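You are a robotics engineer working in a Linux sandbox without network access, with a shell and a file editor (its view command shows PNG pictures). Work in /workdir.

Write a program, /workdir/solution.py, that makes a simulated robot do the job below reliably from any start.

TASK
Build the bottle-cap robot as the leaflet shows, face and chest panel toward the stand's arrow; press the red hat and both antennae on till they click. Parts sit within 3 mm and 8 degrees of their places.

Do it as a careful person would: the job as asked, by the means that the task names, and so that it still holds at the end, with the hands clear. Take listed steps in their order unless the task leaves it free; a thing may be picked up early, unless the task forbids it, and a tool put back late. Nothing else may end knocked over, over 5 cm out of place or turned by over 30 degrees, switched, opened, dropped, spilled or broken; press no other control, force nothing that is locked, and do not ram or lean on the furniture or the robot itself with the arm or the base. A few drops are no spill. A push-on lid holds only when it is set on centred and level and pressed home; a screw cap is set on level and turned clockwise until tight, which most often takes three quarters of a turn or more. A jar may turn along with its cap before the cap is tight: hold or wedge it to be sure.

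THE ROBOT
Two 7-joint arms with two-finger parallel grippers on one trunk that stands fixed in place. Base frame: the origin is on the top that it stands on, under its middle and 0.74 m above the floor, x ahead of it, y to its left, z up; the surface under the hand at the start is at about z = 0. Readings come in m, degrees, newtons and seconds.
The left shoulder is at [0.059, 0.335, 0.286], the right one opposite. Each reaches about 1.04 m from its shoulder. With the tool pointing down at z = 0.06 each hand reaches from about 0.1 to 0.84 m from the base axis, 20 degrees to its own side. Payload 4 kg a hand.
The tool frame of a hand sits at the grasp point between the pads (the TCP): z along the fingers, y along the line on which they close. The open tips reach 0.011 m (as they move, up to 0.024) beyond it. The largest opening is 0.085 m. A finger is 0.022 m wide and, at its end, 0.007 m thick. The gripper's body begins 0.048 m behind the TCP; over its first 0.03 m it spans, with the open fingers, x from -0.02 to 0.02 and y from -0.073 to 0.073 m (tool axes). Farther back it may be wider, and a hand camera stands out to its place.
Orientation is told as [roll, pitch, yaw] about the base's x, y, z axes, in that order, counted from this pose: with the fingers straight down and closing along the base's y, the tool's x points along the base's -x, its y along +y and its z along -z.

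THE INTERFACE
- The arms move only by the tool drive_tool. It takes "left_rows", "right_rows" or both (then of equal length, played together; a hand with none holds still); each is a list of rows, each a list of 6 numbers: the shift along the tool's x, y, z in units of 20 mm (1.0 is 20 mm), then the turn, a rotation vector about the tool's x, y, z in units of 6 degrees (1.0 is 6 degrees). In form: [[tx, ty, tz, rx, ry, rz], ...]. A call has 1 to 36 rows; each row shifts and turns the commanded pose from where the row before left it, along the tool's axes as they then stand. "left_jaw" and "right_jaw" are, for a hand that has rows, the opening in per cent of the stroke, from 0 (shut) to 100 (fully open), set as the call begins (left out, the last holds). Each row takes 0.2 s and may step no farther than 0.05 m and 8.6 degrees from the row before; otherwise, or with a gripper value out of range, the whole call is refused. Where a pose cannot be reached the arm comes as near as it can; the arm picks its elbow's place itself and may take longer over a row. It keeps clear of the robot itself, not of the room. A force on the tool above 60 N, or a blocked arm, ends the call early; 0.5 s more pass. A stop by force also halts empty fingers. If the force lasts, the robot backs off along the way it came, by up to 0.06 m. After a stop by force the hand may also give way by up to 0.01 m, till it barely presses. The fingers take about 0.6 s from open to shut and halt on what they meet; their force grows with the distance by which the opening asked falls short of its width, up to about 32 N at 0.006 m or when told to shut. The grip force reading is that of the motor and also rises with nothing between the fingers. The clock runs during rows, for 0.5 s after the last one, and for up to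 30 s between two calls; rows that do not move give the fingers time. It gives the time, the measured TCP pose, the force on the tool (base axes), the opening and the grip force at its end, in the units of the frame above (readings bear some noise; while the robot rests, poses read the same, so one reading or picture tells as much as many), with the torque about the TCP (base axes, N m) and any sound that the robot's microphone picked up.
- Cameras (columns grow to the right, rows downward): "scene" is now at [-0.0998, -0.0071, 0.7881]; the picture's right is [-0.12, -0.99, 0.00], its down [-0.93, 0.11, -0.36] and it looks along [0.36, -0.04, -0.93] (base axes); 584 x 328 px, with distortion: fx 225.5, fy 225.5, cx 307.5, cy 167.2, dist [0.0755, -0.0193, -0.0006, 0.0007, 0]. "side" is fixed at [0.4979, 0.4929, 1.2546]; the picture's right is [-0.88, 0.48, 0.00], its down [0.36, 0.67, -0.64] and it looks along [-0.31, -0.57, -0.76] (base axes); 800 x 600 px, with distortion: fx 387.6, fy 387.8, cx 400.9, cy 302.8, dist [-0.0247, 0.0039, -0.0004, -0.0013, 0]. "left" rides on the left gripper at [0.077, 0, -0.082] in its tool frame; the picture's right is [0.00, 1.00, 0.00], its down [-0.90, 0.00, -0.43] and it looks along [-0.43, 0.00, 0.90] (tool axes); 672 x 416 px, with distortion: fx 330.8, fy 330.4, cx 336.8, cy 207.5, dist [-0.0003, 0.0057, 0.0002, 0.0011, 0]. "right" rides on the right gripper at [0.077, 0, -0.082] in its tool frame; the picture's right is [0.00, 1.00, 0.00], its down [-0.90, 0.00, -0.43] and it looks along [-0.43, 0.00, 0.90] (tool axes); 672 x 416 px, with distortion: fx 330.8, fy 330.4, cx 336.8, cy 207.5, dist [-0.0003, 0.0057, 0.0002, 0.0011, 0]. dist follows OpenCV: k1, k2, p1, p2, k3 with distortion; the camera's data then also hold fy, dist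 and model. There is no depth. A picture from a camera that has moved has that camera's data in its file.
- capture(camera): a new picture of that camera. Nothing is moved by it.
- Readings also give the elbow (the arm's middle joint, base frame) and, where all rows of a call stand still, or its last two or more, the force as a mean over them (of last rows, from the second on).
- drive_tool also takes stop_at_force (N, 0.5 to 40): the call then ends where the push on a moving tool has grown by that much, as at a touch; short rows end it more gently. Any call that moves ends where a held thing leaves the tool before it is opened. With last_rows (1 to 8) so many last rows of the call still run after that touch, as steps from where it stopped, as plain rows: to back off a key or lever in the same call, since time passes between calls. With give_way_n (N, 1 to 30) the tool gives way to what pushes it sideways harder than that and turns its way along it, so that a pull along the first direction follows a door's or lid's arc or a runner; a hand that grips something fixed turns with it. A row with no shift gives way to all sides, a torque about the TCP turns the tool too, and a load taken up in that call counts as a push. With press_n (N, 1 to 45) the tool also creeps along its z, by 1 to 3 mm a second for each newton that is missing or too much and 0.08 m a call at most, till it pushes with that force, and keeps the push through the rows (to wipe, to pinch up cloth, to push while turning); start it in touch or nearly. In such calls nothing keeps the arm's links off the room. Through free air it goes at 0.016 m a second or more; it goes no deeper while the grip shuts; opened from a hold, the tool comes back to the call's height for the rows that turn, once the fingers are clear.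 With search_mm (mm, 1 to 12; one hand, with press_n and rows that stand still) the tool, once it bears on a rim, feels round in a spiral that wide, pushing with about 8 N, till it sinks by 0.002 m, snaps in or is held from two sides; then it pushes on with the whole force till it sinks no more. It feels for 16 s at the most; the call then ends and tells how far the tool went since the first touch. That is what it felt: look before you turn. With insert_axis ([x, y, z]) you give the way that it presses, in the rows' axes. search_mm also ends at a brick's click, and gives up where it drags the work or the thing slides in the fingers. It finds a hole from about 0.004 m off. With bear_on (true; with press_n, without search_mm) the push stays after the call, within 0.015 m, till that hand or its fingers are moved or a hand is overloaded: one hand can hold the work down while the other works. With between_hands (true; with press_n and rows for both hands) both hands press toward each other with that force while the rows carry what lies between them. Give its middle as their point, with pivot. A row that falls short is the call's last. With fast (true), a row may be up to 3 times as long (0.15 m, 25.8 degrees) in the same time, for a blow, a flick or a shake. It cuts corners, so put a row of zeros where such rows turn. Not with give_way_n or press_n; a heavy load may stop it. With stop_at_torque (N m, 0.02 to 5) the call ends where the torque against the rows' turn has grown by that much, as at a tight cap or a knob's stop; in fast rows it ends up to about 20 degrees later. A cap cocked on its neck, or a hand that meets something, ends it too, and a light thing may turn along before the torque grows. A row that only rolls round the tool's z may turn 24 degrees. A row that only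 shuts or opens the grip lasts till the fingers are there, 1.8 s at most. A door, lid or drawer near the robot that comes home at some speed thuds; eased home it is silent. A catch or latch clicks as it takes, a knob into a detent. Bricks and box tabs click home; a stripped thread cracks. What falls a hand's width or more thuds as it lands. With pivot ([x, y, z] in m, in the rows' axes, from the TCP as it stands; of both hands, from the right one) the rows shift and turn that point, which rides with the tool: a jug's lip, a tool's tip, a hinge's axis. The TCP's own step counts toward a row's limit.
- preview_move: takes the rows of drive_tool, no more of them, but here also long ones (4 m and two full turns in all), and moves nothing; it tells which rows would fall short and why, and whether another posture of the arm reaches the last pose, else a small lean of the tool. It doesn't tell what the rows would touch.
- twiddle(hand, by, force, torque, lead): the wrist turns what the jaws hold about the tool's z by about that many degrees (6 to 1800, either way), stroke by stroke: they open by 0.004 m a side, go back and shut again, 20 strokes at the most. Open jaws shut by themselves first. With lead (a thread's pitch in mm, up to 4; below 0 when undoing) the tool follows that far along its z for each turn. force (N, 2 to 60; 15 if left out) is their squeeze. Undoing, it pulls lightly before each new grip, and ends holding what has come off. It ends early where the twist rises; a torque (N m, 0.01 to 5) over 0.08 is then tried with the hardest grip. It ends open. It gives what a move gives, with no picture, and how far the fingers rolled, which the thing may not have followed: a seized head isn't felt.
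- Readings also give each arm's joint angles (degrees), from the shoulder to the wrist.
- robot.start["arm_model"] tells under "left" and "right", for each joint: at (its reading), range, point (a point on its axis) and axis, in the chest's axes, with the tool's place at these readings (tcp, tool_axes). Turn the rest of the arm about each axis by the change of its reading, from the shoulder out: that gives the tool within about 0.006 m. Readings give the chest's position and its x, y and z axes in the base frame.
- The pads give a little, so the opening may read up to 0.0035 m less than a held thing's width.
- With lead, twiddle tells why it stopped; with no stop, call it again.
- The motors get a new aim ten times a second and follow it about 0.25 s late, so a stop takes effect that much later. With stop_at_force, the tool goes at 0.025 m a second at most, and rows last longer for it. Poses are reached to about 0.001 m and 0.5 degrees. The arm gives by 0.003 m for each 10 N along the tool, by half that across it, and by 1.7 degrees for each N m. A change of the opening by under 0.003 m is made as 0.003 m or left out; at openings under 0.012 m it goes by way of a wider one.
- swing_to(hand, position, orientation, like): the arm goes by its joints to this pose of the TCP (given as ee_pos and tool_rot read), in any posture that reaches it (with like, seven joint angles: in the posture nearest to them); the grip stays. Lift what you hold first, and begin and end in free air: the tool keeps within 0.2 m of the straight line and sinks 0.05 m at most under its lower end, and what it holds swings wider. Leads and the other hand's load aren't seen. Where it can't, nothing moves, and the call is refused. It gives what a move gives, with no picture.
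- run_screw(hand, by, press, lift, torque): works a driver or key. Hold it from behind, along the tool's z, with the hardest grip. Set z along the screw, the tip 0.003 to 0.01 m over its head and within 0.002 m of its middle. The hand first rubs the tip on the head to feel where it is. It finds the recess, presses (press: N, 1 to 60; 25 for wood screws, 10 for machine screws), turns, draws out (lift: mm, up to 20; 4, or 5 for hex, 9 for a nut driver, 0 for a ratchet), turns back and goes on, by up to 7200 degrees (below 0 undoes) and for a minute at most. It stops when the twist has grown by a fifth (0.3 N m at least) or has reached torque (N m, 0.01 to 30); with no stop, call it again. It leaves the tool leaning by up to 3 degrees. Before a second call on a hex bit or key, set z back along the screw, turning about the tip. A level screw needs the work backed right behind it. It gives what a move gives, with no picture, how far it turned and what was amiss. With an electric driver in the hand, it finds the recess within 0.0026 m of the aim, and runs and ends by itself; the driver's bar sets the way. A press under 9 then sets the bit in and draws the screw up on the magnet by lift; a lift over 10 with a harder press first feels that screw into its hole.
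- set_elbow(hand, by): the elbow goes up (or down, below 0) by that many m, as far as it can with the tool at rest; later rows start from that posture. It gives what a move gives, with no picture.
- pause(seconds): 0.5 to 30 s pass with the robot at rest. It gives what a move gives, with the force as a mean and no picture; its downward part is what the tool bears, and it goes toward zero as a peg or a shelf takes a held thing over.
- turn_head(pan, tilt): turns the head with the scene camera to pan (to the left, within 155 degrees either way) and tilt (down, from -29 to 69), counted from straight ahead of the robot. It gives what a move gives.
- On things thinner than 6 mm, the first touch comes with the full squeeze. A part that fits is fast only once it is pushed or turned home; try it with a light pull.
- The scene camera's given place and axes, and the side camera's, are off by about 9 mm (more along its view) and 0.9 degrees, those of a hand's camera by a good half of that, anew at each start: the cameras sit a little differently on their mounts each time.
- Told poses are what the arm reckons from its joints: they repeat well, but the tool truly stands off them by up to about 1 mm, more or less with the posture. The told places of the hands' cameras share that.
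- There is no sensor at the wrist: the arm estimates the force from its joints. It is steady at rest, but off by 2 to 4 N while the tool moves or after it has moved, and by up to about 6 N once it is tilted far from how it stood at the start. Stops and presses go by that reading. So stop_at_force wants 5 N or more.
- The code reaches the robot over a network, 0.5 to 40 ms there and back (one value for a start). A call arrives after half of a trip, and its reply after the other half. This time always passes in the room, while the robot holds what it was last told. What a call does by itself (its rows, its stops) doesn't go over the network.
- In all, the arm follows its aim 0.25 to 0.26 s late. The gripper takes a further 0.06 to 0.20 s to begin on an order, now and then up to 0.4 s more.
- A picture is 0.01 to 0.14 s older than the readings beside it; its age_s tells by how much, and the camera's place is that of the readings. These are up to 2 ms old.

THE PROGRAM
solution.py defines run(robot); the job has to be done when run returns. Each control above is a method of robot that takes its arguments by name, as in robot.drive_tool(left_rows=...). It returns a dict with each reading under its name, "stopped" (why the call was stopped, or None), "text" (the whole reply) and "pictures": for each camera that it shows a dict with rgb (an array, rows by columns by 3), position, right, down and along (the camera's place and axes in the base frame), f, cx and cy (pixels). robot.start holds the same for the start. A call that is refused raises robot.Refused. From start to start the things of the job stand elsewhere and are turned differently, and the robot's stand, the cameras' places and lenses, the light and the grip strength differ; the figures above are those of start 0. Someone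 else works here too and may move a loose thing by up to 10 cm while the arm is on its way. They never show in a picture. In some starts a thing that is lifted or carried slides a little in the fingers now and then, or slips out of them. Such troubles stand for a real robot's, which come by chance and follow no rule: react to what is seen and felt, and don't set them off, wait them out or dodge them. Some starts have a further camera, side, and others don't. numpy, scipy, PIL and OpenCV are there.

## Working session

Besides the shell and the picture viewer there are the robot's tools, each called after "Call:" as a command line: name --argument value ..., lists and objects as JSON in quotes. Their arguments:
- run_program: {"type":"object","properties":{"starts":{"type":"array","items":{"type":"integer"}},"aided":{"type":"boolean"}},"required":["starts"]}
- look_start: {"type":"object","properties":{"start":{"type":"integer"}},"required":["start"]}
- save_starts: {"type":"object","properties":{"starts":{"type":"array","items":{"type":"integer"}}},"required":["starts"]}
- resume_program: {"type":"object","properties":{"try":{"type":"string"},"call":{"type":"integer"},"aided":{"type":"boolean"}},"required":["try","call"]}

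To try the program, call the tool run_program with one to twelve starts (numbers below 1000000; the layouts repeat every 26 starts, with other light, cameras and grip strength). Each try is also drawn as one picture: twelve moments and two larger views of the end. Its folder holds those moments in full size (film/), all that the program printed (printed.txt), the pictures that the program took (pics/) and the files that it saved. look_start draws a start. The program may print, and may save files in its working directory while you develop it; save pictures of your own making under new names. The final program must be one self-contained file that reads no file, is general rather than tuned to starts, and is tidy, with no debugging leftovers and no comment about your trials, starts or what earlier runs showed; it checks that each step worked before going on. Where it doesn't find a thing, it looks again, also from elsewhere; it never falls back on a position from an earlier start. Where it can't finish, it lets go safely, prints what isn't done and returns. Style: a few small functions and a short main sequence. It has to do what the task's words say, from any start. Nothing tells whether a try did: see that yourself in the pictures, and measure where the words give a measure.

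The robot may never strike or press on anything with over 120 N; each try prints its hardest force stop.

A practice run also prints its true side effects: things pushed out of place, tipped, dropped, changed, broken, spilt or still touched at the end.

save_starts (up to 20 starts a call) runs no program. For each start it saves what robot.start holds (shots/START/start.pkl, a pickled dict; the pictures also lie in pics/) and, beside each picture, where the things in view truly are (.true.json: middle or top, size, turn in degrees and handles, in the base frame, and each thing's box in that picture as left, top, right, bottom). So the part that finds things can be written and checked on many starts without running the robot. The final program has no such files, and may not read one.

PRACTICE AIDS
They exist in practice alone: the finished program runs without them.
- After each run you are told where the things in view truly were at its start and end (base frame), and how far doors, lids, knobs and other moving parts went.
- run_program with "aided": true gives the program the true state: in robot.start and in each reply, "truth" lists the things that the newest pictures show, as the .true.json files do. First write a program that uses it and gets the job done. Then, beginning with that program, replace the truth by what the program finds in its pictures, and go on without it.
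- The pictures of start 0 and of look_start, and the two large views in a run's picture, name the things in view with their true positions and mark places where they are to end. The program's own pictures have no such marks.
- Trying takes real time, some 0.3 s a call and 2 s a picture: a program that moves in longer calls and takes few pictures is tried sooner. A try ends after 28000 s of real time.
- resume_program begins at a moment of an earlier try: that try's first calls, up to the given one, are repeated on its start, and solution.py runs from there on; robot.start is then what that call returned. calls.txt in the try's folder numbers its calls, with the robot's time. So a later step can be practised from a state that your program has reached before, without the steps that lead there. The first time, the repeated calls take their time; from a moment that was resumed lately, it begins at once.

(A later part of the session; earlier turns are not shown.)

```bash
cd /workdir; cat src/g_job.py
```

```text
# ---------------------------------------------------------------- the work

TAPS = [(0, 0), *[(radius * np.cos(a), radius * np.sin(a)) for radius in (1.3, 2.5) for a in np.arange(6) * np.pi / 3 + radius]]


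def grip_of(arm):
    return Grip(arm.held.back, arm.width, 0)


def look_closely(bench, thing, shots):
    """The part as fresh pictures show it; the last of them must not tell against it."""
    bench.review(shots, thing.kind)
    for found in bench.loose:
        if found.kind is thing.kind and alike(found, thing):
            borne, due = support(found.shape, found.pose, shots[-1:], bench.things(found))[0]
            if borne > 0.3 * due - 4:
                return found
            bench.loose.remove(found)
    raise Snag(f'the {thing.kind.name} is not where it was')


def take(bench, plan):
    """Picks a part up, after a close look at it."""
    arm, kind, grip = bench.use(plan.arm), plan.thing.kind, plan.grip
    bench.spread(arm, plan.take.opening)
    height = plan.thing.high[2] + 12 - bottom(hand(plan.take.tool, grip.width))
    above = raised(plan.take.tool, height)
    faces = [] if kind.round else bench.circle(arm, plan.thing.middle, 260)
    thing = look_closely(bench, plan.thing, faces + bench.peeks(arm, above) + bench.shoot(arm, above))
    places = [(cost + norm(between(pose @ grip.pose, arm.tool)) / 15, pose) for cost, pose in spins(kind, thing.pose)]
    hold = best_hold(bench, arm, grip, places, thing.low[2], thing)
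    if hold.cost == np.inf:
        raise Snag(f'there is no room to take the {kind.name} that way')
    if hold.opening != plan.take.opening:
        arm.jaws(hold.opening)
    bench.go(arm, raised(hold.tool, height))
    if arm.feel(hold.tool) > 3:
        raise Snag(f'the fingers met something on the way to the {kind.name}')
    arm.jaws(0)
    if abs(arm.opening - grip.width) > 3:
        arm.jaws(hold.opening)
        raise Snag(f'the fingers did not close on the {kind.name}')
    bench.loose.remove(thing)
    bench.lifted = kind
    arm.held, arm.width, arm.pick = Thing(kind, inv(grip.pose)), arm.opening, arm.tool
    bench.rise(arm)


def lay_down(bench, arm, put=None):
    """Puts the held part down on the tray."""
    kind = arm.held.kind
    holds = (best_hold(bench, arm, grip_of(arm), spins(kind, raised(there.pose, 1)), TRAY_FLOOR)
             for there in clear_spots(bench, arm.held, [*kind.rests[:kind.steady], *kind.falls]))
    put = put or next((hold for hold in holds if hold.cost < np.inf), None)
    if not put:
        raise Lost(f'there is no room to put the {kind.name} down')
    bench.go(arm, raised(put.tool, 30))
    arm.feel(put.tool)
    bench.loose += arm.burden(arm.tool)
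    arm.jaws(put.opening)
    bench.rise(arm)


def drag(bench, thing):
    """Drags a part out of a tight spot, under the tips of the shut fingers."""
    arm = bench.nearest(thing.middle)[0]
    thing = look_closely(bench, thing, bench.circle(arm, thing.middle, 190))
    bench.loose.remove(thing)
    cost, *way = way_out(bench, thing)
    bench.loose.append(thing)
    if cost == np.inf:
        raise Lost(f'the {thing.kind.name} lies where the fingers cannot get at it')
    arm, tool, stroke, bench.loose[-1] = way
    bench.use(arm).jaws(0)
    bench.go(arm, raised(tool, 30))
    if arm.feel(raised(tool, -6)) > 4:
        arm.push(shift(*stroke) @ raised(arm.tool, -2), 10)
    else:   # the tips have missed the part
        bench.failed.append(tool)
    bench.spread(arm, 60)
    bench.review(bench.circle(arm, thing.middle, 190), thing.kind)


def fetch(bench, step):
    """Gets a part into a hand, in a grip that can set it on; gives the arm."""
    for _ in range(10):
        things, places = bench.find(step.kind), seats(step, bench.seat(step))
        plan = best_plan(bench, [plan for thing in things for plan in takes(bench, thing, step.kind.grips)], places)
        detour = by_cost(way_round(bench, thing, places) for thing in things)[0] if plan.cost > FAIR_COST else NO_PLAN
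        best = by_cost([detour, plan])[0]
        if best.cost == np.inf:
            drag(bench, things[0])
            continue
        try:
            take(bench, best)
        except Snag:
            bench.failed.append(best.take.tool)
            raise
        if best is plan:
            return plan.arm
        lay_down(bench, detour.arm, detour.put)
    raise Lost(f'the {step.kind.name} does not come to lie well')


def as_held(arm, shot):
    """The part as it lies in the fingers, where it may have slid down or swung; None if it isn't seen."""
    shot, kind, found = shot.in_hand(), arm.held.kind, []
    play = np.diag((0.3, 1.8, 0.3, 6, 2, 6) if kind is ANTENNA else (0.3, 0.6, 0.3, 0.3, 0.8, 0.3))
    for slide, tool in [(0, arm.tool), *product((2, 5, 8, 12, 17), (arm.tool, arm.pick))]:
        down = -tool[2, :3] * (1, 0, 1)
        ways = np.vstack([play, [*down * min(slide, 2), 0, 0, 0]])
        pose = fit(kind.shape, shift(*down * slide) @ arm.held.pose, [shot], ways, (), (12, 8, 5, 3, 2, 2))
        borne, due = support(kind.shape, pose, [shot])[0]
        if borne > 0.35 * due:
            found.append((-borne * (1 if slide else 1.2), pose))
        if borne > 0.65 * due and not slide:
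            break
    return Thing(kind, by_cost(found)[0][1]) if found else None


def over_seat(step, seat, tool, held):
    """The tool pose that would have the held part in its seat, spun no more than need be."""
    if step.kind.round:
        now = inv(seat) @ tool @ held.pose
        seat = seat @ turn('z', np.degrees(np.arctan2(now[1, 0] - now[0, 1], now[0, 0] + now[1, 1])))
    return seat @ held.back


def slide_on(arm, step, home, drop):
    """Lowers the held part over its dowel or into its hole; where it doesn't go on, it is lifted again."""
    mouth = raised(home, step.entry)
    arm.glide(raised(mouth, 3), 25)
    arm.push(raised(mouth, -6), 12, stop_at_force=14)
    if mouth[2, 3] - arm.tool[2, 3] > 3.7 or arm.clicked:
        if step.clicks:
            press(arm, 9)
        else:
            arm.feel(raised(home, drop))
        if arm.clicked or mouth[2, 3] - arm.tool[2, 3] > (5 if step.clicks else 12):
            return True
    arm.glide(raised(mouth, 14), 25)
    return False


def thread(bench, arm, step, home, drop):
    """Aims the held part by sight and feels round for the way on; tells whether it went on."""
    checked = False
    for x, y in TAPS:
        shots = bench.peeks(arm, raised(home, step.entry + 14))
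        held = shots and as_held(arm, shots[-1])
        if held:
            home = over_seat(step, bench.seat(step), arm.tool, held)
        shots += bench.shoot(arm, raised(home, step.entry + 14))
        if step.base not in bench.locate(shots) and not checked:
            seat = bench.seat(step)
            checked = step.base in bench.relocate(arm) and norm((bench.seat(step) - seat)[:3, 3]) < 4
            if not checked:
                raise Snag(f'the {step.base.name} is not where it was')
            shots = bench.shoot(arm, raised(home, step.entry + 14))
        held = as_held(arm, shots[-1])
        if not held:
            break
        arm.held, home = held, over_seat(step, bench.seat(step), arm.tool, held)
        bench.go(arm, raised(home, step.entry + 10))
        if slide_on(arm, step, shift(x, y) @ home, drop):
            return True
    return False


def press(arm, force):
    """Bears down in small steps, staying over the same spot, till there is a click or the force is reached."""
    spot = arm.tool
    while not arm.clicked and arm.load < force and spot[2, 3] - arm.aim[2, 3] < force:
        arm.push(shift(*spot[:2, 3] - arm.tool[:2, 3], -2) @ arm.aim, 10)
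    arm.push(raised(spot, arm.tool[2, 3] - spot[2, 3]), 20)


def press_top(bench, step):
    """Presses a part home with the tips of the shut fingers; gives the arm."""
    places = spins(step.kind, raised(bench.seat(step), step.kind.shape.high[2] + 8))
    arm, hold = best_arm(bench, POKES, places)
    bench.go(bench.use(arm), raised(hold.tool, 30))
    arm.jaws(0)
    arm.clicked = False
    arm.feel(raised(hold.tool, -9))
    press(arm, 50)
    arm.glide(raised(hold.tool, 20), 60)
    bench.spread(arm, 60)
    if not arm.clicked:
        raise Snag(f'the {step.kind.name} does not click')
    return arm


def set_on(bench, step):
    """Fetches a part, sets it in its place and lets go; gives the arm."""
    arm = next((arm for arm in bench.arms if arm.held), None) or fetch(bench, step)
    hold = best_hold(bench, arm, grip_of(arm), seats(step, bench.seat(step)), 0)
    if hold.cost < np.inf:
        drop = (inv(bench.seat(step)) @ hold.tool @ arm.held.pose)[2, 3]
        bench.failed.append(hold.tool)
        arm.clicked = False
        try:
            gone_on = thread(bench, arm, step, raised(hold.tool, -drop), drop)
        except Slip:
            gone_on = norm((arm.tool - hold.tool)[:2, 3]) < 25   # right over its seat, it may well have
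            if not gone_on:
                raise
        if gone_on:
            bench.failed.pop()
            arm.jaws(hold.opening)
            arm.push(raised(arm.aim, step.entry + 14 - drop), 60)
            return arm
    lay_down(bench, arm)
    raise Snag(f'the {step.kind.name} does not go on as it is held')


def in_place(bench, step, shots):
    """Whether pictures show a part in its seat."""
    shape, seat, others = step.kind.shape, bench.seat(step), bench.things()
    pose = fit(shape, seat, shots, np.array([2, 2, 1, 1, 1, 5]), others)
    off, lean = norm(apply(pose, shape.middle) - apply(seat, shape.middle)), norm(between(seat, pose)[:2])
    borne, due = support(shape, pose, shots, others).sum(0)
    return borne > 0.3 * due + 3 and off < 3 and lean < 8


def sits(bench, arm, step):
    """Looks whether the part has come to sit; if need be, from more sides."""
    shots = [arm.look()] + bench.peek(arm, arm.tool, 1)
    for yaw in (180, 90, 270, None):
        bench.locate(shots)
        if in_place(bench, step, shots):
            return True
        shots += bench.view(arm, bench.seat(step)[:3, 3], 200, yaw) if yaw else []
    bench.last_seen[step.kind] = bench.built[0].middle
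    return False


def do(bench, step):
    """One step of the leaflet."""
    for _ in range(6):
        arm = persist(set_on, bench, step)
        if persist(sits, bench, arm, step):
            if not step.clicks or arm.clicked or persist(sits, bench, persist(press_top, bench, step), step):
                bench.built.append(Thing(step.kind, bench.seat(step)))
                bench.lifted, bench.failed = None, []
                return
    raise Lost(f'the {step.kind.name} does not stay in its place')


def square_head(bench):
    """Looks whether the head, which is free on its dowel, faces the way of the arrow, and turns it if not."""
    index = [thing.kind for thing in bench.built].index(HEAD)
    shots = bench.circle(bench.nearest(bench.built[index].middle)[0], bench.built[index].middle, 220)
    bench.locate(shots)
    head = bench.built[index]
    error = between(face_first(head, shots, bench.things(head)).pose, bench.built[0].pose)[2]
    if abs(error) > 4:
        arm, hold = best_arm(bench, HEAD.grips, [(0, head.pose)], head)
        bench.spread(bench.use(arm), hold.opening)
        bench.go(arm, raised(hold.tool, 70))
        if arm.feel(hold.tool) < 3:
            arm.jaws(0)
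            bench.move_built(index, head.pose @ turn('z', np.clip(error, -45, 45)))
            arm.push(bench.built[index].pose @ head.back @ arm.aim, 10)
            arm.jaws(hold.opening)
        raise Snag('the head does not face the way of the arrow')


def withdraw(bench):
    """Puts down what is still held and parks the arms."""
    for arm in bench.arms:
        bench.rise(arm)
        if arm.held:
            lay_down(bench, arm)
    for arm in bench.arms:
        bench.use(arm)


def run(robot):
    bench = Bench(robot)
    try:
        bench.survey()
        for step in STEPS:
            do(bench, step)
        persist(square_head, bench)
    except (Snag, Lost) as reason:
        left_out = [step.kind.name for step in STEPS[max(0, len(bench.built) - 1):]]
        print(f'Not finished: {reason}. Parts not set on: {", ".join(left_out) or "none"}.')
    try:
        persist(withdraw, bench)
    except Lost as reason:
        print(f'The hands are not clear: {reason}.')
```

```bash
cd /workdir; cat src/a_geometry.py src/b_parts.py
```

```text
"""Builds the bottle-cap robot on its stand, in the order of the leaflet.

Things are found by fitting their outlines to the pictures of the hand cameras. Each part is
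measured in the fingers, together with its seat, just before it goes on, and looked at afterwards.
Lengths are in mm and angles in degrees; a pose is a 4 x 4 matrix in the base frame.
"""
import copy
import re
import warnings
from collections import namedtuple
from contextlib import suppress
from dataclasses import dataclass
from functools import lru_cache
from itertools import chain, islice, product

import cv2
import numpy as np
from numpy.linalg import inv, norm
from scipy.spatial import ConvexHull
from scipy.spatial.transform import Rotation

warnings.filterwarnings('ignore', 'Gimbal lock')   # the angles still give the right pose


class Snag(Exception):
    """An attempt went wrong; the step may be tried again."""


class Barred(Snag):
    """The arm cannot get to a pose."""


class Slip(Snag):
    """A part has left the fingers."""


class Lost(Exception):
    """The job cannot go on."""


# ---------------------------------------------------------------- geometry

def shift(x=0, y=0, z=0):
    pose = np.eye(4)
    pose[:3, 3] = x, y, z
    return pose


def turn(axes, angles):
    pose = np.eye(4)
    pose[:3, :3] = Rotation.from_euler(axes, angles, degrees=True).as_matrix()
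    return pose


def twist(change):
    """The pose for a small shift and a rotation vector, six numbers in all."""
    pose = shift(*change[:3])
    pose[:3, :3] = cv2.Rodrigues(np.radians(change[3:]))[0]
    return pose


def apply(pose, points):
    return np.asarray(points) @ pose[:3, :3].T + pose[:3, 3]


def raised(pose, height):
    return shift(z=height) @ pose


def between(a, b):
    """The rotation vector that turns pose a into pose b, in a's axes."""
    return Rotation.from_matrix(a[:3, :3].T @ b[:3, :3]).as_rotvec(degrees=True)


def unit(vectors):
    return vectors / np.maximum(norm(vectors, axis=-1, keepdims=True), 1e-12)


def ramp(value, zero, one):
    return np.clip((value - zero) / (one - zero), 0, 1)


def lathe(*profile, x=0, y=0, sides=24):
    """Corners of a round solid from (radius, height) pairs."""
    angles = np.arange(sides) * 2 * np.pi / sides
    ring = np.c_[np.cos(angles), np.sin(angles)] * 2 / (1 + np.cos(np.pi / sides))
    return np.vstack([np.c_[ring * radius + (x, y), np.full(sides, z)] for radius, z in profile])


def slab(width, depth, bottom, top, corner=0, x=0, y=0):
    """Corners of a box whose upright edges may be rounded."""
    arc = np.radians(np.linspace(0, 90, 7))
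    quarter = np.c_[width / 2 - corner + corner * np.cos(arc), depth / 2 - corner + corner * np.sin(arc)]
    return np.array([[x + a * u, y + b * v, z] for (u, v), a, b, z in product(quarter, (1, -1), (1, -1), (bottom, top))])


def mark(outline, z):
    """A flat mark or hole, seen only from above."""
    outline = np.asarray(outline, float)[:, :2]
    return np.vstack([np.c_[outline, np.full(len(outline), z + 0.02)], [*outline.mean(0), z + 0.1]])


def disc(radius, z, x=0, y=0):
    return mark(lathe((radius, 0), x=x, y=y, sides=16), z)


def ball(radius, z):
    return lathe(*[(radius * np.sin(a), z + radius * np.cos(a)) for a in np.linspace(0.15, np.pi - 0.15, 8)], sides=16)


def dowel(bottom, top, x=0):
    return lathe((3, bottom), (3, top - 3), (1.8, top - 0.4), x=x, sides=12)


def edge_samples(hull, pitch):
    """Rows of point, direction, the normals of both faces and length, along a hull's edges."""
    normals = hull.equations[:, :3]
    for face, (triangle, neighbours) in enumerate(zip(hull.simplices, hull.neighbors)):
        for corner, other in enumerate(neighbours):
            if other > face and normals[face] @ normals[other] < 1 - 1e-7:
                a, b = hull.points[np.delete(triangle, corner)]
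                count = max(1, round(norm(b - a) / pitch))
                for part in (np.arange(count) + 0.5) / count:
                    yield [*(a + part * (b - a)), *unit(b - a), *normals[face], *normals[other], norm(b - a) / count]


class Shape:
    """A rigid form made of (colour, corners) convex solids; those of colour None aren't looked for."""

    def __init__(self, *solids, pitch=2.5):
        hulls = [ConvexHull(corners) for _, corners in solids]
        boxes = [np.c_[np.r_[np.eye(3), -np.eye(3)], np.r_[-hull.max_bound, hull.min_bound]] for hull in hulls]
        planes = [np.unique(np.r_[hull.equations, box].round(6), axis=0) for hull, box in zip(hulls, boxes)]
        self.planes = np.vstack(planes)
        self.first_plane = np.cumsum([0] + [len(p) for p in planes[:-1]])
        edges = [np.array(list(edge_samples(hull, pitch))) for hull in hulls]
        counts = [len(e) for e in edges]
        self.points, self.along, self.face_a, self.face_b, self.length = np.split(np.vstack(edges), [3, 6, 9, 12], axis=1)
        self.colour = np.repeat([colour or '' for colour, _ in solids], counts)
        self.corners = np.vstack([hull.points[hull.vertices] for hull in hulls])
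        skin = np.vstack([self.corners, self.points])
        self.skin = skin[np.unique(np.round(skin / 2), axis=0, return_index=True)[1]]
        self.low, self.high = self.corners.min(0), self.corners.max(0)
        self.middle, self.radius = (self.low + self.high) / 2, norm(self.high - self.low) / 2

    def hides(self, eye, points, grow):
        """Which of the points the shape, grown by so much, hides from the eye."""
        rate = (points - eye) @ self.planes[:, :3].T + 1e-12
        crossing = (grow - self.planes[:, :3] @ eye - self.planes[:, 3]) / rate
        enter = np.maximum.reduceat(np.where(rate < 0, crossing, 0), self.first_plane, axis=1)
        leave = np.minimum.reduceat(np.where(rate > 0, crossing, 1), self.first_plane, axis=1)
        return (np.minimum(leave, 1) - np.maximum(enter, 0) > 0.004).any(1)

    def outline(self, eye):
        """The edge samples that the eye sees, and which of them lie on a silhouette."""
        a, b = (((eye - self.points) * face).sum(1) > 0 for face in (self.face_a, self.face_b))
        sharp = (self.face_a * self.face_b).sum(1) < 0.5
        seen = np.flatnonzero(((a != b) | (a & sharp)) & (self.colour != ''))
        seen = seen[~self.hides(eye, self.points[seen], -0.03)]
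        return seen, (a != b)[seen]


class Placed:
    """A shape at a pose."""

    def __init__(self, shape, pose):
        self.shape, self.pose, self.back = shape, pose, inv(pose)
        self.middle, self.skin = apply(pose, shape.middle), apply(pose, shape.skin)
        corners = apply(pose, shape.corners)
        self.low, self.high = corners.min(0), corners.max(0)

    def distance(self, points, far):
        """The least distance of points from the shape (below 0 inside it), but at most far."""
        shape, points = self.shape, apply(self.back, points)
        points = points[(abs(points - shape.middle) < shape.high - shape.middle + far).all(1)]
        over = points @ shape.planes[:, :3].T + shape.planes[:, 3]
        return np.maximum.reduceat(over, shape.first_plane, axis=1).min(initial=far)


def clearance(shapes, obstacles, far=20, touch=-np.inf):
    """The least distance between two lists of placed shapes, but at most far; the search ends at touch."""
    low, high = np.array([o.low for o in obstacles]), np.array([o.high for o in obstacles])
    for shape in shapes:
        for near in np.flatnonzero(((low < shape.high + far) & (high > shape.low - far)).all(1)):
            other = obstacles[near]
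            far = min(far, other.distance(shape.skin, max(far, 0)), shape.distance(other.skin, max(far, 0)))
            if far <= touch:
                return far
    return far


# ---------------------------------------------------------------- the hand and the kit

def blank(*solids, pitch=8):
    """A shape that only has to be kept clear of."""
    return Shape(*[(None, corners) for corners in solids], pitch=pitch)


def fingertip(opening):
    """How far the tips reach beyond the tool point."""
    return np.sqrt(54 ** 2 - (opening - 13) ** 2 / 4) - 29.8


@lru_cache(maxsize=None)
def fingers(opening):
    pad, tip = opening / 2, fingertip(opening)
    finger = [(pad, tip), (pad + 7, tip), (pad + 13, tip - 11), (pad + 15, tip - 40), (pad, tip - 40)]
    links = [(pad + 2, tip - 42), (pad + 20, tip - 38), (pad + 34, tip - 48),
             (50 + pad / 2, -58), (50 + pad / 2, -85), (8, -48), (8, -85)]
    solids = [np.array([[x, side * y, z] for x in (-half, half) for y, z in profile])
              for half, profile in ((11, finger), (19, links)) for side in (1, -1)]
    return blank(*solids, pitch=6)


PALM = blank(slab(40, 70, -85, -48), slab(24, 40, -125, -75, x=-44), slab(39, 46, -118, -72, x=81), slab(50, 96, -175, -118, x=58))
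WRIST = blank(lathe((38, -78), (48, -160), (48, -360), sides=12), pitch=16)
SIGHT = (-0.6, 0, 0.8)   # from the camera to the fingertips
Grip = namedtuple('Grip', 'pose width cost')   # the tool's pose in the part's frame


def poor_view(tool):
    """A cost for the camera's not looking down on what is in the fingers."""
    return ramp(tool[2, :3] @ SIGHT, -0.8, 0)


def grips(width, angle, tip_x, tip_z, cost):
    """The grips, camera to either side, with the tool tilted by angle from the part's downward axis."""
    tools = [shift(tip_x, 0, tip_z) @ turn('xzy', (180, camera, -angle)) @ shift(z=-fingertip(width)) for camera in (0, 180)]
    return [Grip(tool, width, cost + poor_view(tool)) for tool in tools]


def side_on(found):
    """Favours the grips in which the camera sees the far end of a long part."""
    return [grip._replace(cost=grip.cost + 4 * ramp(-grip.pose[2, :3] @ SIGHT, 0.81, 0.95)) for grip in found]


def top_grips(width, lowest, cost=0):
    """Grips from above, the fingers' lowest corner at the given height."""
    return [grip for angle in (0, 15, 25, 35)
            for grip in grips(width, angle, min(angle, 5), lowest + 11 * np.sin(np.radians(angle)), cost + angle / 20)]


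def both_ways(found):
    return found + [grip._replace(pose=turn('z', 180) @ grip.pose) for grip in found]


def side_grips(width, height, bite, angles=(45, 60, 75, 90, 105, 120, 135), cost=0):
    """Grips for a lying part: a corner of the pads goes bite past its axis, the contact centred at height."""
    found = []
    for angle in angles:
        slope = np.radians(min(angle, 180 - angle))
        corner = (min(bite * np.tan(slope), 22 * np.sin(slope)) - bite / np.tan(slope)) / 2
        along = (corner - 11 * np.sin(slope)) * (1 if angle <= 90 else -1)
        found += grips(width, angle, bite - 11 * np.cos(slope), height + along, cost + abs(angle - 45) / 60)
    return found


def end_grips(length):
    """Grips that take a lying part by its two ends, in the middle of the pads or near a corner."""
    across = shift(z=length / 2) @ turn('x', 90)
    return [g._replace(pose=across @ g.pose) for aside in (0, -8, 8) for g in grips(length, 90, 3, aside, 1 + abs(aside) / 16)]


def ball_grips(width, height, angles):
    """Grips for a lying part by a ball on its axis, which comes near the pads' lowest corner."""
    found = []
    for angle in angles:
        sin, cos = np.sin(np.radians(angle)), np.cos(np.radians(angle))
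        aside = -7.3 * np.sign(90 - angle) if angle != 90 else 6
        depth = (4.8 - (11 - abs(aside)) * abs(cos)) / sin
        found += grips(width, angle, aside * cos + depth * sin, height + aside * sin - depth * cos, 2.5)
    return found


def tipping_grips(width, height, spin):
    """Slanting grips about the middle of a box, to turn it upright."""
    found = [grip for slope in np.radians((45, 60, 75, 90, 135))
             for grip in grips(width, np.degrees(slope), 8 * np.sin(slope), height - 8 * np.cos(slope), 0)]
    return both_ways([grip._replace(pose=turn('z', spin) @ grip.pose) for grip in found])


POKES = [grip._replace(pose=turn('x', lean) @ shift(y=7 * np.sign(lean)) @ grip.pose, cost=abs(lean) / 10)
         for lean in (0, 20, -20) for grip in grips(0, 0, 0, 0, 0)]   # the shut fingertips, down on a point


@dataclass(eq=False)
class Kind:
    name: str
    shape: Shape
    seeds: list = ()    # (colour, middle, least and greatest area) of patches that give it away
    rests: list = ()    # the poses in which it may lie on the table, the steadiest first
    grips: list = ()
    rescues: list = ()  # further grips, good enough to get it out of a tight spot
    falls: list = ()    # further ways up in which it may land
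    round: bool = False
    steady: int = 1     # in how many of the rests it may be put down

    def landings(self):
        """The poses that it may be in after a fall, flat or leaning on something."""
        leans = [turn('xy', angles) for angles in ((0, 0), (15, 0), (-15, 0), (0, 15), (0, -15))]
        poses = [lean @ pose for pose in [*self.rests, *self.falls] for lean in leans]
        return [raised(pose, -Placed(self.shape, pose).low[2]) for pose in poses] if self.rests[0][2, 2] > 0.9 else self.rests


class Thing(Placed):
    def __init__(self, kind, pose):
        super().__init__(kind.shape, pose)
        self.kind = kind


def lying(tilt, height):
    return shift(z=height) @ turn('y', tilt)


def cap(name, colour, radius, height, lowest):
    shape = Shape((colour, lathe((radius - 0.8, 0), (radius, 1), (radius, height - 1.3), (radius - 1, height - 0.2))),
                  ('hole', disc(3.75, height - 0.2)))
    return Kind(name, shape, [(colour, (0, 0, height / 2), radius ** 2, 8 * radius ** 2)], [shift(), lying(90, radius)],
                top_grips(2 * radius, lowest) + side_grips(2 * radius, height / 2, 9, cost=1), end_grips(height),
                round=True, steady=2)


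def facing(corners):
    """A mark put on the front (-y) of a part."""
    return apply(turn('x', 90), corners)


STAND = Kind(
    'stand', Shape((None, slab(124, 80, 0, 15.6, 21.5)), ('green', slab(119.2, 74.9, 16.1, 16.2, 19.5)),
                   ('wood', dowel(16.2, 102, -22.1)), ('wood', dowel(16.2, 102, 22.1)),
                   ('white', mark([(-4.1, -12), (4.1, -12), (4.1, -22.1), (-4.1, -22.1)], 16.2)),
                   ('white', mark([(-11.4, -22.1), (11.4, -22.1), (0, -35.5)], 16.2))),
    seeds=[('green', (0, 0, 16), 2500, 11000)],
    rests=[shift()])
TRAY_FLOOR = 4
BLOCKS = [slab(side, side, TRAY_FLOOR, top, x=x, y=-55)
          for x, side, top in ((-115, 23.3, 28), (-55, 23.3, 28), (0, 15.7, 15.7), (50.5, 15.7, 15.7))]
TRAY = Kind(
    'tray', Shape(('wood', slab(306, 216, 13.4, 13.5, 12)), *[('wood', block) for block in BLOCKS], pitch=4),
    seeds=[('wood', (0, 0, 4), 20000, 80000)],
    rests=[shift()])
WIDE_CAP = cap('wide cap', 'black', 19, 14, 4)
BLUE_LEG = cap('blue leg piece', 'blue', 15, 24, 9)
ORANGE_LEG = cap('orange leg piece', 'orange', 15, 24, 9)
NECK = cap('neck cap', 'purple', 15, 12, 2.5)
BODY = Kind(
    'body', Shape(('yellow', np.vstack([slab(70, 36.2, 0, 60, 1.5), slab(75, 41.2, 2.5, 57.5, 4)])),
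                  ('wood', slab(132.2, 21.8, 60, 65)), ('wood', dowel(65, 127)),
                  ('hole', disc(6.9, 65, -53.2)), ('hole', disc(6.9, 65, 53.2)),
                  ('black', facing(mark(slab(59, 44.2, 0, 1, 4, y=28.4), 20.6)))),
    seeds=[('yellow', (0, 0, 35), 700, 7000)],
    rests=[shift()],
    grips=both_ways(grips(42, 0, 26, 45, 0.5) + grips(42, 15, -14, 45, 0.3) + grips(42, 30, -14, 45, 1.5)),
    rescues=tipping_grips(75, 25, 90),
    falls=[turn('x', 90), turn('x', -90)])
HEAD = Kind(
    'head', Shape(('white', slab(60.2, 42, 0, 40)), ('spot', disc(4, 0) * (1, 1, -1)),
                  ('spot', disc(3.75, 40)), ('spot', disc(2.75, 40, -22.1)), ('spot', disc(2.75, 40, 22.1))),
    seeds=[('white', (0, 0, 30), 1500, 6000), ('spot', (0, 0, 40), 24, 75), ('blue', (13.5, -21, 21), 60, 220)],
    rests=[shift()],
    grips=both_ways(top_grips(42, 19)),
    rescues=tipping_grips(42, 20, 0) + tipping_grips(60, 20, 90),
    falls=[turn('x', -90), turn('y', 90), turn('x', 180)])
HAT = Kind(
    'hat', Shape(('red', lathe((11, 0), (8.1, 16.2), (6.9, 17.7)))),
    seeds=[('red', (0, 0, 8), 150, 800)],
    rests=[shift(), lying(100, 10.8)],
    grips=[*top_grips(20.5, 2.5), *grips(20.5, 0, 6, 2.5, 0.5), *top_grips(19, 7, cost=1),
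           *side_grips(20.5, 12, 6, (75, 90), cost=1), *side_grips(18.5, 16.5, 6, (45, 60), cost=1.5)],
    rescues=top_grips(18, 11.5, cost=1) + side_grips(20, 8, 6, cost=1) + side_grips(20, 8, 2.5, cost=1) + end_grips(17.7),
    round=True,
    steady=2)
ARM = Kind(
    'arm', Shape(('red', lathe((2.6, 0), (3.6, 1), (5.5, 7.7), (6.05, 15.4))), ('white', lathe((6.05, 15.4), (6.05, 50.2))),
                 ('red', lathe((13.8, 50.2), (13.3, 62)))),
    seeds=[('red', (0, 0, 56), 200, 1200)],
    rests=[lying(79.5, 4), lying(105, 29), shift()],
    grips=side_on(top_grips(28, 52) + side_grips(28, 56, 8, (30, 45, 60, 75, 90, 105, 120, 135))),
    rescues=[*side_grips(28, 56, 3), *side_grips(28, 65, 3, (90,)), *side_grips(28, 47, 3, (90,)), *end_grips(62),
             *[grip for height in (18, 28, 37) for grip in side_grips(12, height, 3, cost=1)]],
    round=True)
ANTENNA = Kind(
    'antenna', Shape(('wood', lathe((1.3, 0), (2.1, 1.5), (2.1, 8.5), sides=12)),
                     ('green', lathe((5.8, 8.5), (5.8, 24.6), (2.9, 30.7))), ('red', ball(5.85, 35.8))),
    seeds=[('green', (0, 0, 18), 60, 450)],
    rests=[lying(90, 5.8), lying(112, 14), lying(68, 0)],
    grips=side_on(side_grips(11.6, 21.5, 4.8, (45,)) + side_grips(11.6, 19, 4.8, cost=0.5) + ball_grips(11.6, 35.8, (45, 60))),
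    rescues=[*end_grips(41.6), *side_grips(11.6, 12, 4, cost=1), *side_grips(11.6, 19, 4, cost=1),
             *ball_grips(11.6, 35.8, (75, 90, 105, 120))],
    round=True)
# How far the things that others are set on may turn out to have moved, along and about the three axes.
PLAY = {STAND: (5, 5, 1, 0.01, 0.01, 5), BODY: (2, 2, 0.5, 0.2, 0.2, 2), HEAD: (2, 2, 0.5, 0.2, 0.2, 10)}
SWIVELS = range(-75, 91, 15)   # the head is free on its dowel
FRONT = np.array([[[x, -21, z] for x in range(-24, 25, 3)] for z in range(12, 31, 3)], float)   # on the face, or the chest panel
CAPS = [WIDE_CAP, BLUE_LEG, ORANGE_LEG, NECK]
PARTS = [BODY, HEAD, ARM, *CAPS, HAT, ANTENNA]

# A part's seat is given in the frame of its base. It slides down to there from the height entry above it
# and is let go at one of the heights drops.
Step = namedtuple('Step', 'kind base seat entry drops clicks')
DOWELS, ARM_HOLES = (-22.1, 22.1), (-53.2, 53.2)
STEPS = [
    *[Step(WIDE_CAP, STAND, shift(x, 0, 18), 84, (0.5, 6, 12, 16, 22), False) for x in DOWELS],
    *[Step(BLUE_LEG, STAND, shift(x, 0, 32), 70, (0.5, 6, 14), False) for x in DOWELS],
    *[Step(ORANGE_LEG, STAND, shift(x, 0, 56), 46, (0.5, 6, 14), False) for x in DOWELS],
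    Step(BODY, STAND, shift(z=80), 22, (0,), False),
    *[Step(ARM, BODY, shift(x, 0, 14.8), 50.2, (0.5, 4, 9, 15, 22), False) for x in ARM_HOLES],
    Step(NECK, BODY, shift(z=65), 62, (0.5, 4, 10), False),
    Step(HEAD, BODY, shift(z=77), 50, (0,), False),
    Step(HAT, HEAD, shift(z=40), 10, (1.5, 3), True),
    *[Step(ANTENNA, HEAD, shift(x, 0, 31.5), 8.5, (1.5, 3, 4.5), True) for x in DOWELS],
]
```

```bash
cd /workdir; cat src/c_vision.py src/d_arm.py
```

```text
# ---------------------------------------------------------------- seeing

HUES = {'red': (0, 12, 0.5), 'orange': (25, 10, 0.55), 'yellow': (46, 8, 0.6), 'green': (125, 28, 0.3),
        'blue': (221, 14, 0.45), 'purple': (277, 20, 0.33), 'wood': (34, 14, 0.22)}   # hue, its spread, least saturation
Edges = namedtuple('Edges', 'points found normal offset weight size')


def colour_cast(rgb):
    """The colour of the bright, dull surfaces in a picture, at unit brightness."""
    smooth = cv2.blur(rgb.astype(np.float32), (5, 5))
    _, saturation, value = cv2.split(cv2.cvtColor(smooth, cv2.COLOR_RGB2HSV))
    bright = (value >= np.percentile(value, 45)) & (value <= max(245, np.percentile(value, 55)))
    white = np.median(smooth[bright & (saturation <= np.median(saturation[bright]))], axis=0)
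    return white / white.max()


def colour_maps(rgb):
    """For each colour, how much each pixel looks like it, from 0 to 255."""
    hue, saturation, value = cv2.split(cv2.cvtColor(np.maximum(cv2.GaussianBlur(rgb, (0, 0), 0.7), 0.004), cv2.COLOR_RGB2HSV))
    maps = {colour: ramp(abs((hue - middle + 180) % 360 - 180), spread + 6, spread - 2) * ramp(saturation, least - 0.12, least + 0.03)
            for colour, (middle, spread, least) in HUES.items()}
    maps['white'] = ramp(saturation, 0.28, 0.12) * ramp(value, 0.25, 0.45)
    maps['black'] = ramp(value, 0.6, 0.35) * ramp(saturation * value / (value + 0.05), 0.38, 0.22)
    maps['spot'] = ramp(value / cv2.dilate(value * maps['white'] + 0.01, np.ones((25, 25))), 0.7, 0.5)
    maps['hole'] = np.full_like(value, 0.5)
    return {colour: cv2.convertScaleAbs(like, alpha=255) for colour, like in maps.items()}


def sample(image, pixels):
    pixels = pixels.astype(np.float32)
    return cv2.remap(image, pixels[..., 0], pixels[..., 1], cv2.INTER_LINEAR, borderMode=cv2.BORDER_CONSTANT)


class Shot:
    """A picture of a hand camera, free of distortion and colour cast."""

    def __init__(self, picture, arm):
        self.arm, self.tool = arm, arm.tool
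        self.focal, self.centre = np.array([picture['f'], picture['fy']]), np.array([picture['cx'], picture['cy']])
        lens = np.array([[picture['f'], 0, picture['cx']], [0, picture['fy'], picture['cy']], [0, 0, 1]])
        self.size = picture['rgb'].shape[1::-1]
        grid = cv2.initUndistortRectifyMap(lens, np.array(picture['dist'], float), None, lens, self.size, cv2.CV_32FC1)
        rgb = cv2.remap(picture['rgb'].astype(np.float32), *grid, cv2.INTER_CUBIC, borderMode=cv2.BORDER_REPLICATE)
        rgb /= np.median(arm.casts, axis=0).astype(np.float32)
        self.rgb = rgb / np.float32(np.percentile(rgb.max(2), 75))
        self.maps = colour_maps(self.rgb)
        self.hand = [Placed(fingers(round(arm.opening)), arm.tool), *arm.burden(arm.tool)]

    @property
    def camera(self):
        return self.tool @ self.arm.mount

    def in_hand(self):
        """The same picture, with the tool's frame for the world's."""
        shot = copy.copy(self)
        shot.tool, shot.hand = np.eye(4), [Placed(self.hand[0].shape, np.eye(4))]
        return shot

    def pixels(self, points, camera=None):
        seen = apply(inv(self.camera if camera is None else camera), points)
        return seen[..., :2] / np.maximum(seen[..., 2:], 1) * self.focal + self.centre

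    def shows(self, points, others):
        """Which points lie in the picture, hidden neither by the hand nor by the other things."""
        pixels, eye = self.pixels(points), self.camera[:3, 3]
        free = ((pixels > 3) & (pixels < np.subtract(self.size, 4))).all(1)
        rays = unit(points - eye)
        for thing, grow in [(part, 1.5) for part in self.hand] + [(other, 0.5) for other in others]:
            middle = thing.middle - eye
            near = free & (middle @ middle - (rays @ middle) ** 2 < (thing.shape.radius + grow) ** 2)
            if near.any():
                free[near] = ~thing.shape.hides(apply(thing.back, eye), apply(thing.back, points[near]), grow)
        return free


def expect(shape, pose, shot, others):
    """The outline that a picture should show: its samples, their pixels, outward normals and lengths."""
    index, rim = shape.outline(apply(inv(pose), shot.camera[:3, 3]))
    shown = shot.shows(apply(pose, shape.points[index]), others)
    index, rim = index[shown], rim[shown]
    at, ahead, out = (shot.pixels(apply(pose, shape.points[index] + 0.1 * way))
                      for way in (0, shape.along[index], unit(shape.face_a[index] + shape.face_b[index])))
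    normal = unit(ahead - at)[:, ::-1] * (1, -1)
    normal *= np.where(((out - at) * normal).sum(1, keepdims=True) < 0, -1, 1)
    size = np.minimum(norm(ahead - at, axis=1) * shape.length[index, 0] * 10 / 3, 2.5) * np.where(rim, 1, 0.4)
    return index, rim, at, normal, size


def colour_match(colours, shot, pixels):
    """How much each row of pixels looks like that row's colour."""
    like = np.zeros(pixels.shape[:2])
    for colour in set(colours):
        like[colours == colour] = sample(shot.maps[colour], pixels[colours == colour])
    return like / 255


def find_edges(shape, pose, shot, reach, others):
    """Looks across the expected outline, up to reach pixels, for the picture's edges."""
    index, rim, at, normal, size = expect(shape, pose, shot, others)
    if len(index) < 4:
        return None
    steps = np.arange(-reach - 2, reach + 2.1, 0.5)
    lines = at[:, None] + steps[:, None] * normal[:, None]
    profile = sum(sample(shot.rgb, lines + k * normal[:, None, ::-1] * (1, -1)) for k in (-1, 0, 1)) / 3
    slope = norm(profile[:, 5:-3] - profile[:, 3:-5], axis=2)
    like = colour_match(shape.colour[index], shot, lines)
    fitting = (0.15 + like[:, :-8]) * np.where(rim[:, None], 1.25 - like[:, 8:], 0.25 + like[:, 8:])
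    peak = np.pad((slope[:, 1:-1] >= slope[:, :-2]) & (slope[:, 1:-1] > slope[:, 2:]), ((0, 0), (1, 1)))
    merit = np.sqrt(slope) * fitting * peak * np.exp(-0.8 * (steps[4:-4] / reach) ** 2)
    rows, best = np.arange(len(index)), np.clip(merit.argmax(1), 1, merit.shape[1] - 2)
    before, top, after = (slope[rows, best + k] for k in (-1, 0, 1))
    offset = steps[4:-4][best] + 0.25 * np.clip((before - after) / np.minimum(before - 2 * top + after, -1e-9), -2, 2)
    weight = ramp(top, 0.015, 0.07) * ramp(fitting[rows, best], 0.1, 0.55) * peak[rows, best]
    return Edges(shape.points[index], at + offset[:, None] * normal, normal, offset, weight, size)


def misses(edges, pixels, reach):
    """Weighted distances of the pixels from the edges that were found."""
    trust = edges.weight * edges.size / (1 + (3 * edges.offset / reach) ** 2)
    return ((pixels - edges.found) * edges.normal).sum(1) * np.sqrt(trust)


def improve(misfit, guess):
    """One Gauss-Newton step."""
    now = misfit(guess)
    slopes = np.array([misfit(guess + step) - now for step in np.eye(len(guess)) * 1e-4]).T / 1e-4
    return guess - np.linalg.lstsq(slopes, now, rcond=None)[0]


def fit(shape, pose, shots, doubt, others=(), reaches=(8, 6, 4, 3, 2, 2)):
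    """Moves a pose onto the pictures.

    doubt tells how far it may be off along and about the world's axes: six numbers, or a row of six for each way.
    """
    middle, ways = shift(*apply(pose, shape.middle)), np.diag(doubt) if np.ndim(doubt) == 1 else doubt
    rest, change = inv(middle) @ pose, np.zeros(len(ways))
    for reach in reaches:
        found = [(shot, find_edges(shape, pose, shot, reach, others)) for shot in shots]

        def misfit(x):
            trial = middle @ twist(x @ ways) @ rest
            return np.concatenate([x, *[misses(e, shot.pixels(apply(trial, e.points)), reach) for shot, e in found if e]])
        change = improve(misfit, change)
        pose = middle @ twist(change @ ways) @ rest
    return pose


def support(shape, pose, shots, others=()):
    """For each picture, the lengths of outline that it bears out, give or take a pixel or two, and that it should show."""
    lengths = np.zeros((len(shots), 2))
    for row, edges in zip(lengths, (find_edges(shape, pose, shot, 4, others) for shot in shots)):
        if edges:
            pull = edges.normal.T * edges.weight * edges.size * np.exp(-(edges.offset / 3) ** 2)
            rest = edges.offset - edges.normal @ np.linalg.solve(pull @ edges.normal + 2 * np.eye(2), pull @ edges.offset)
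            row[:] = edges.size @ (edges.weight * np.exp(-(rest / 1.5) ** 2)), edges.size.sum()
    return lengths


def evidence(lengths):
    borne, due = lengths.sum(0)
    return (borne - 0.4 * due) / np.sqrt(due + 10)


def confirmed(lengths, times=1):
    return ((lengths[:, 0] > 0.45 * lengths[:, 1]) & (lengths[:, 0] > 6)).sum() >= times and evidence(lengths) > 0


def best_fit(shape, starts, shots, doubt, others):
    """Of the fits from several starts, the one that the pictures bear out best: its support and its pose."""
    poses = [fit(shape, start, shots, np.array(doubt), others, (12, 8, 5, 3, 2, 2)) for start in starts]
    return max(((support(shape, pose, shots, others), pose) for pose in poses), key=lambda pair: evidence(pair[0]))


def doubt_at_rest(pose):
    """A thing that stands on the table is level; one that lies may lean on something."""
    return np.array([10, 10, 3, 0.3, 0.3, 15] if abs(pose[2, 2]) > 0.99 else [10, 10, 5, 12, 12, 20])


def patches(shot, colour, height, least, most, others):
    """Middles of the patches of a colour that have the right area if they lie at that height."""
    _, _, stats, middles = cv2.connectedComponentsWithStats(shot.maps[colour] // 128)
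    rays = np.c_[(middles[1:] - shot.centre) / shot.focal, np.ones(len(middles) - 1)] @ shot.camera[:3, :3].T
    depths = (height - shot.camera[2, 3]) / np.minimum(rays[:, 2], -1e-6)
    points = shot.camera[:3, 3] + depths[:, None] * rays
    areas = stats[1:, 4] * depths ** 2 / shot.focal.prod() / norm(rays, axis=1)
    points = points[(least < areas) & (areas < most) & (abs(points[:, :2] - (240, 0)) < (320, 800)).all(1)]
    return points[shot.shows(points, others)]


def likeness(shape, pose, shot, slips):
    """How sharply the colours end at the outline, with the pose shifted by each of the slips."""
    index, rim, at, normal, size = expect(shape, pose, shot, ())
    middle = apply(pose, shape.middle)
    at = at[:, None] + shot.pixels(middle + slips) - shot.pixels(middle)
    across = normal[:, None] * shot.focal[0] * shape.radius / norm(middle - shot.camera[:3, 3])
    contrast = sum(side * colour_match(shape.colour[index], shot, at - side * depth * across)
                   for depth, side in product((0.04, 0.1), (1, -1)))
    return (size * rim) @ contrast


def guesses(kind, rests, shot, others):
    """Rough poses of a kind of thing that a picture suggests."""
    steps = np.linspace(-1, 1, 3 if kind.round else 9) * (0.08 if kind.round else 0.25) * kind.shape.radius
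    slips = np.array(list(product(steps, steps, [0])))
    for (colour, seed, least, most), rest in product(kind.seeds, rests):
        seed = apply(rest, seed)
        yaws = [0] if kind.round and abs(rest[2, 2]) > 0.99 else range(0, 360, 15 if kind.round else 8)
        for x, y, _ in patches(shot, colour, seed[2] + 2, least, most, others):
            poses = [shift(x, y) @ turn('z', yaw) @ shift(-seed[0], -seed[1], 2) @ rest for yaw in yaws]
            scores = np.array([likeness(kind.shape, pose, shot, slips) for pose in poses])
            which, slip = np.unravel_index(scores.argmax(), scores.shape)
            best = shift(*slips[slip]) @ poses[which]
            yield best
            if not kind.round:
                yield shift(*2 * apply(best, kind.shape.middle)[:2]) @ turn('z', 180) @ best


def pattern(pose, shots, others):
    """Above 0 if the front of the body or head at this pose is patterned, below 0 if it is plain."""
    points, total = apply(pose, FRONT), 0
    for shot in shots:
        sight = apply(inv(pose), shot.camera[:3, 3]) - FRONT.mean((0, 1))
        if sight[1] < 0 and shot.shows(points.reshape(-1, 3), others).mean() > 0.95:
            shades = np.log(abs(sample(shot.rgb, shot.pixels(points))[..., 0]) + 0.02)
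            total += -sight[1] ** 3 / norm(sight) ** 7 * (min(abs(np.diff(shades)).mean(), 0.1) - 0.05)
    return total


def face_first(thing, shots, others):
    """The body or head, turned so that the side with the pattern is its front."""
    if thing.kind.round:
        return thing
    return Thing(thing.kind, max((thing.pose, thing.pose @ turn('z', 180)), key=lambda pose: pattern(pose, shots, others)))


def alike(a, b):
    axes = [2] if a.kind.round else [1, 2]
    return norm(a.middle - b.middle) < 6 and norm(a.pose[:3, axes] - b.pose[:3, axes], axis=0).max() < 0.25


def detect(kind, shots, others=(), times=2, fallen=False):
    """Things of a kind that at least so many pictures show, each with its evidence."""
    found, tried, plain = [], [], []
    for shot in shots:
        for pose in guesses(kind, kind.landings() if fallen else kind.rests, shot, [*others, *plain]):
            guess = Thing(kind, fit(kind.shape, pose, [shot], doubt_at_rest(pose), others, (12, 8, 5, 3)))
            if confirmed(support(kind.shape, guess.pose, [shot], others)) and not any(alike(guess, thing) for thing in tried):
                thing = Thing(kind, fit(kind.shape, guess.pose, shots, doubt_at_rest(pose), others))
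                lengths = support(kind.shape, thing.pose, shots, others)
                tried.append(thing)
                if confirmed(lengths, times) and abs(thing.pose[2, 2] - pose[2, 2]) < 0.5:
                    found.append((evidence(lengths), thing))
                    if lengths[:, 0].sum() > 0.62 * lengths[:, 1].sum():
                        plain.append(thing)
    return sorted(found, key=lambda pair: -pair[0])


def calibrate(arm, sightings):
    """Finds how the camera really sits on the hand, from (picture, pose of the stand in it) pairs."""
    stand, mount = sightings[-1][1], arm.mount
    found = [(shot, find_edges(STAND.shape, pose, shot, 2, ())) for shot, pose in sightings]
    doubt = np.array([10, 10, 10, 1, 1, 1] + [30, 30, 1e3, 0.1, 0.1, 10] + [0.4] * 3 * len(found))

    def misfit(x):
        pose = stand @ twist(x[6:12])
        views = [misses(e, shot.pixels(apply(pose, e.points), shift(*sway) @ shot.tool @ mount @ twist(x[:6])), 2)
                 for (shot, e), sway in zip(found, x[12:].reshape(-1, 3))]
        return np.concatenate([x / doubt, pose[2, :2] / 0.002, [pose[2, 3] / 0.1], *views])
    change = np.zeros(len(doubt))
    for _ in range(4):
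        change = improve(misfit, change)
    arm.mount = mount @ twist(change[:6])
    return stand @ twist(change[6:12])


# ---------------------------------------------------------------- one arm

LINKS = (0, 420.8, 0, 314.3, 0, 309.5, 0)
JOINT_LIMITS = np.array([168, 120, 168, 143, 115, 112, 168])
PARKED = np.array([0, -30, 0, 88, 0, 22, 0])
DOWN = turn('y', 180)
UPPER_ARM = blank(lathe((52, -LINKS[1]), (76, -30), (76, 50), sides=12), pitch=20)
FOREARM = blank(lathe((52, -LINKS[3]), (60, -30), (60, 50), sides=12), pitch=20)


def hand(tool, opening):
    return [Placed(shape, tool) for shape in (fingers(round(opening)), PALM, WRIST)]


class Arm:
    """An arm with its gripper and camera. A held thing's pose is in the tool's frame."""

    def __init__(self, robot, side):
        self.robot, self.side = robot, side
        self.signs = np.array([1, 1, -1, 1, -1, 1, -1]) if side == 'right' else np.array([-1, 1, 1, 1, 1, 1, 1])
        self.shoulder = np.array([60, -330 * self.signs[0], 285.7])
        self.held, self.width, self.pick, self.clicked = None, 0, None, False
        self.read(robot.start)
        self.aim = self.tool
        picture = robot.start['pictures'][side]
        camera = shift(*1000 * np.array(picture['position']))
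        camera[:3, :3] = Rotation.from_matrix(np.c_[picture['right'], picture['down'], picture['along']]).as_matrix()
        self.mount = inv(self.tool) @ camera
        self.casts = [colour_cast(picture['rgb'])]

    def read(self, reply):
        self.tool = shift(*1000 * np.array(reply[self.side + '_ee_pos'])) @ turn('xyz', reply[self.side + '_tool_rot']) @ DOWN
        self.joints = np.array(reply[self.side + '_joint angles'])
        self.opening = 1000 * reply[self.side + '_opening']
        self.load = reply[self.side + '_force'][2]
        heard = ' '.join(line for line in reply['text'].split('\n') if line.startswith('heard'))
        for sound in re.findall('snap|click|pop', heard):
            self.clicked = sound != 'pop'   # a pop is a part that has come loose again

    def frames(self, joints):
        """The poses at the end of each link; the last is the tool's."""
        frames = [shift(*self.shoulder)]
        for axis, angle, length in zip('zyzyzyz', joints * self.signs + (0, 0, 0, 0, 0, 0, 180), LINKS):
            frames.append(frames[-1] @ turn(axis, angle) @ shift(z=length))
        return frames

    def solve(self, tool):
        """The joint angles for a tool pose, elbow up."""
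        upper, fore, hand = LINKS[1::2]
        x, y, z = apply(tool, (0, 0, -hand)) - self.shoulder
        bend = np.arccos(np.clip((x * x + y * y + z * z - upper ** 2 - fore ** 2) / (2 * upper * fore), -1, 1))
        lift = np.arctan2(np.hypot(x, y), z) - np.arctan2(fore * np.sin(bend), upper + fore * np.cos(bend))
        bearing, lift, bend = np.degrees([np.arctan2(y, x), lift, bend])
        wrist = turn('ZY', (bearing, lift + bend)).T @ tool
        roll, pitch, spin = np.degrees([np.arctan2(wrist[1, 2], wrist[0, 2]), np.arccos(np.clip(wrist[2, 2], -1, 1)),
                                        np.arctan2(-wrist[2, 1], wrist[2, 0])])
        if abs(roll) > 130:
            roll, pitch, spin = roll % 360 - 180, -pitch, spin % 360 - 180
        return np.array([bearing, lift, 0, bend, roll, pitch, spin]) * self.signs

    def strain(self, tool):
        """A cost for reaching round behind the trunk and for nearing the joints' limits; infinite beyond them."""
        joints = self.solve(tool)
        spare = min(*(JOINT_LIMITS - abs(joints)), joints[3] - 20, abs(joints[5]) - 8)
        return np.inf if spare < 0 else max(0, 1 - spare / 15) ** 2 + abs(joints[4]) / 200 + 3 * ramp(joints[0], 110, 130)

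    def burden(self, tool):
        return [Thing(self.held.kind, tool @ self.held.pose)] if self.held else []

    def bulk(self, joints, opening):
        """The placed shapes of the arm, from the fingers to the shoulder."""
        frames = self.frames(joints)
        return [*hand(frames[-1], opening), Placed(FOREARM, frames[4]), Placed(UPPER_ARM, frames[2])]

    def settle(self, reply, aim):
        """Takes in a reply, and notices a held part that has gone."""
        self.read(reply)
        self.aim = self.tool if reply['stopped'] else aim
        if self.held and self.opening < self.width - 5:
            name, self.held = self.held.kind.name, None
            raise Slip(f'the {name} slipped out of the fingers')

    def swing(self, end, stride=55):
        """Goes to the given joint angles, in arcs short enough to stay near their chords."""
        for joints in np.linspace(self.joints, end, 2 + int(abs(end - self.joints)[:6].max() // stride))[1:]:
            tool = self.frames(joints)[-1]
            angles = Rotation.from_matrix((tool @ DOWN)[:3, :3]).as_euler('xyz', degrees=True)
            try:
                reply = self.robot.swing_to(hand=self.side, position=(tool[:3, 3] / 1000).tolist(),
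                                            orientation=angles.tolist(), like=joints.tolist())
            except self.robot.Refused as refusal:
                if stride < 15:
                    raise Barred(f'the {self.side} arm will not go there: {refusal}')
                return self.swing(end, stride / 2)
            self.settle(reply, tool)
            if norm(self.tool[:3, 3] - tool[:3, 3]) > 10:
                raise Snag(f'the {self.side} arm was held up')

    def push(self, tool, speed, **options):
        """Aims along a straight line at speed (mm/s); gives the distance by which the tool fell short."""
        way, rotation = tool[:3, 3] - self.aim[:3, 3], between(self.aim, tool)
        count = int(np.clip(np.ceil(max(norm(way) / (0.2 * speed), norm(rotation) / 6)), 1, 36))
        axes = [(self.aim @ twist([0, 0, 0, *rotation * k / count]))[:3, :3] for k in range(count)]
        rows = [(np.r_[way @ now / 20, rotation / 6] / count).tolist() for now in axes]
        self.settle(self.robot.drive_tool(**{self.side + '_rows': rows}, **options), tool)
        return norm(self.tool[:3, 3] - tool[:3, 3])

    def glide(self, tool, speed=120):
        """A straight move through free air."""
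        for _ in range(3):
            if self.push(tool, speed) < 2.5:
                return
            self.aim = self.tool
        raise Barred(f'the {self.side} arm fell short')

    def feel(self, tool):
        """A slow move that ends at a touch. The force reading is noisy, so a touch has to be felt twice."""
        short = np.inf
        for _ in range(4):
            before, short = short, self.push(tool, 25, stop_at_force=8)
            if short < 2 or before - short < 2:
                break
        return short

    def jaws(self, opening):
        if opening:
            self.held = None
        reply = self.robot.drive_tool(**{self.side + '_rows': [[0] * 6] * 3, self.side + '_jaw': float(min(100, opening / 0.85))})
        self.settle(reply, self.aim)

    def look(self):
        self.settle(self.robot.pause(seconds=0.5), self.aim)
        picture = self.robot.capture(camera=self.side)['pictures'][self.side]
        if len(self.casts) < 9:
            self.casts.append(colour_cast(picture['rgb']))
        return Shot(picture, self)
```

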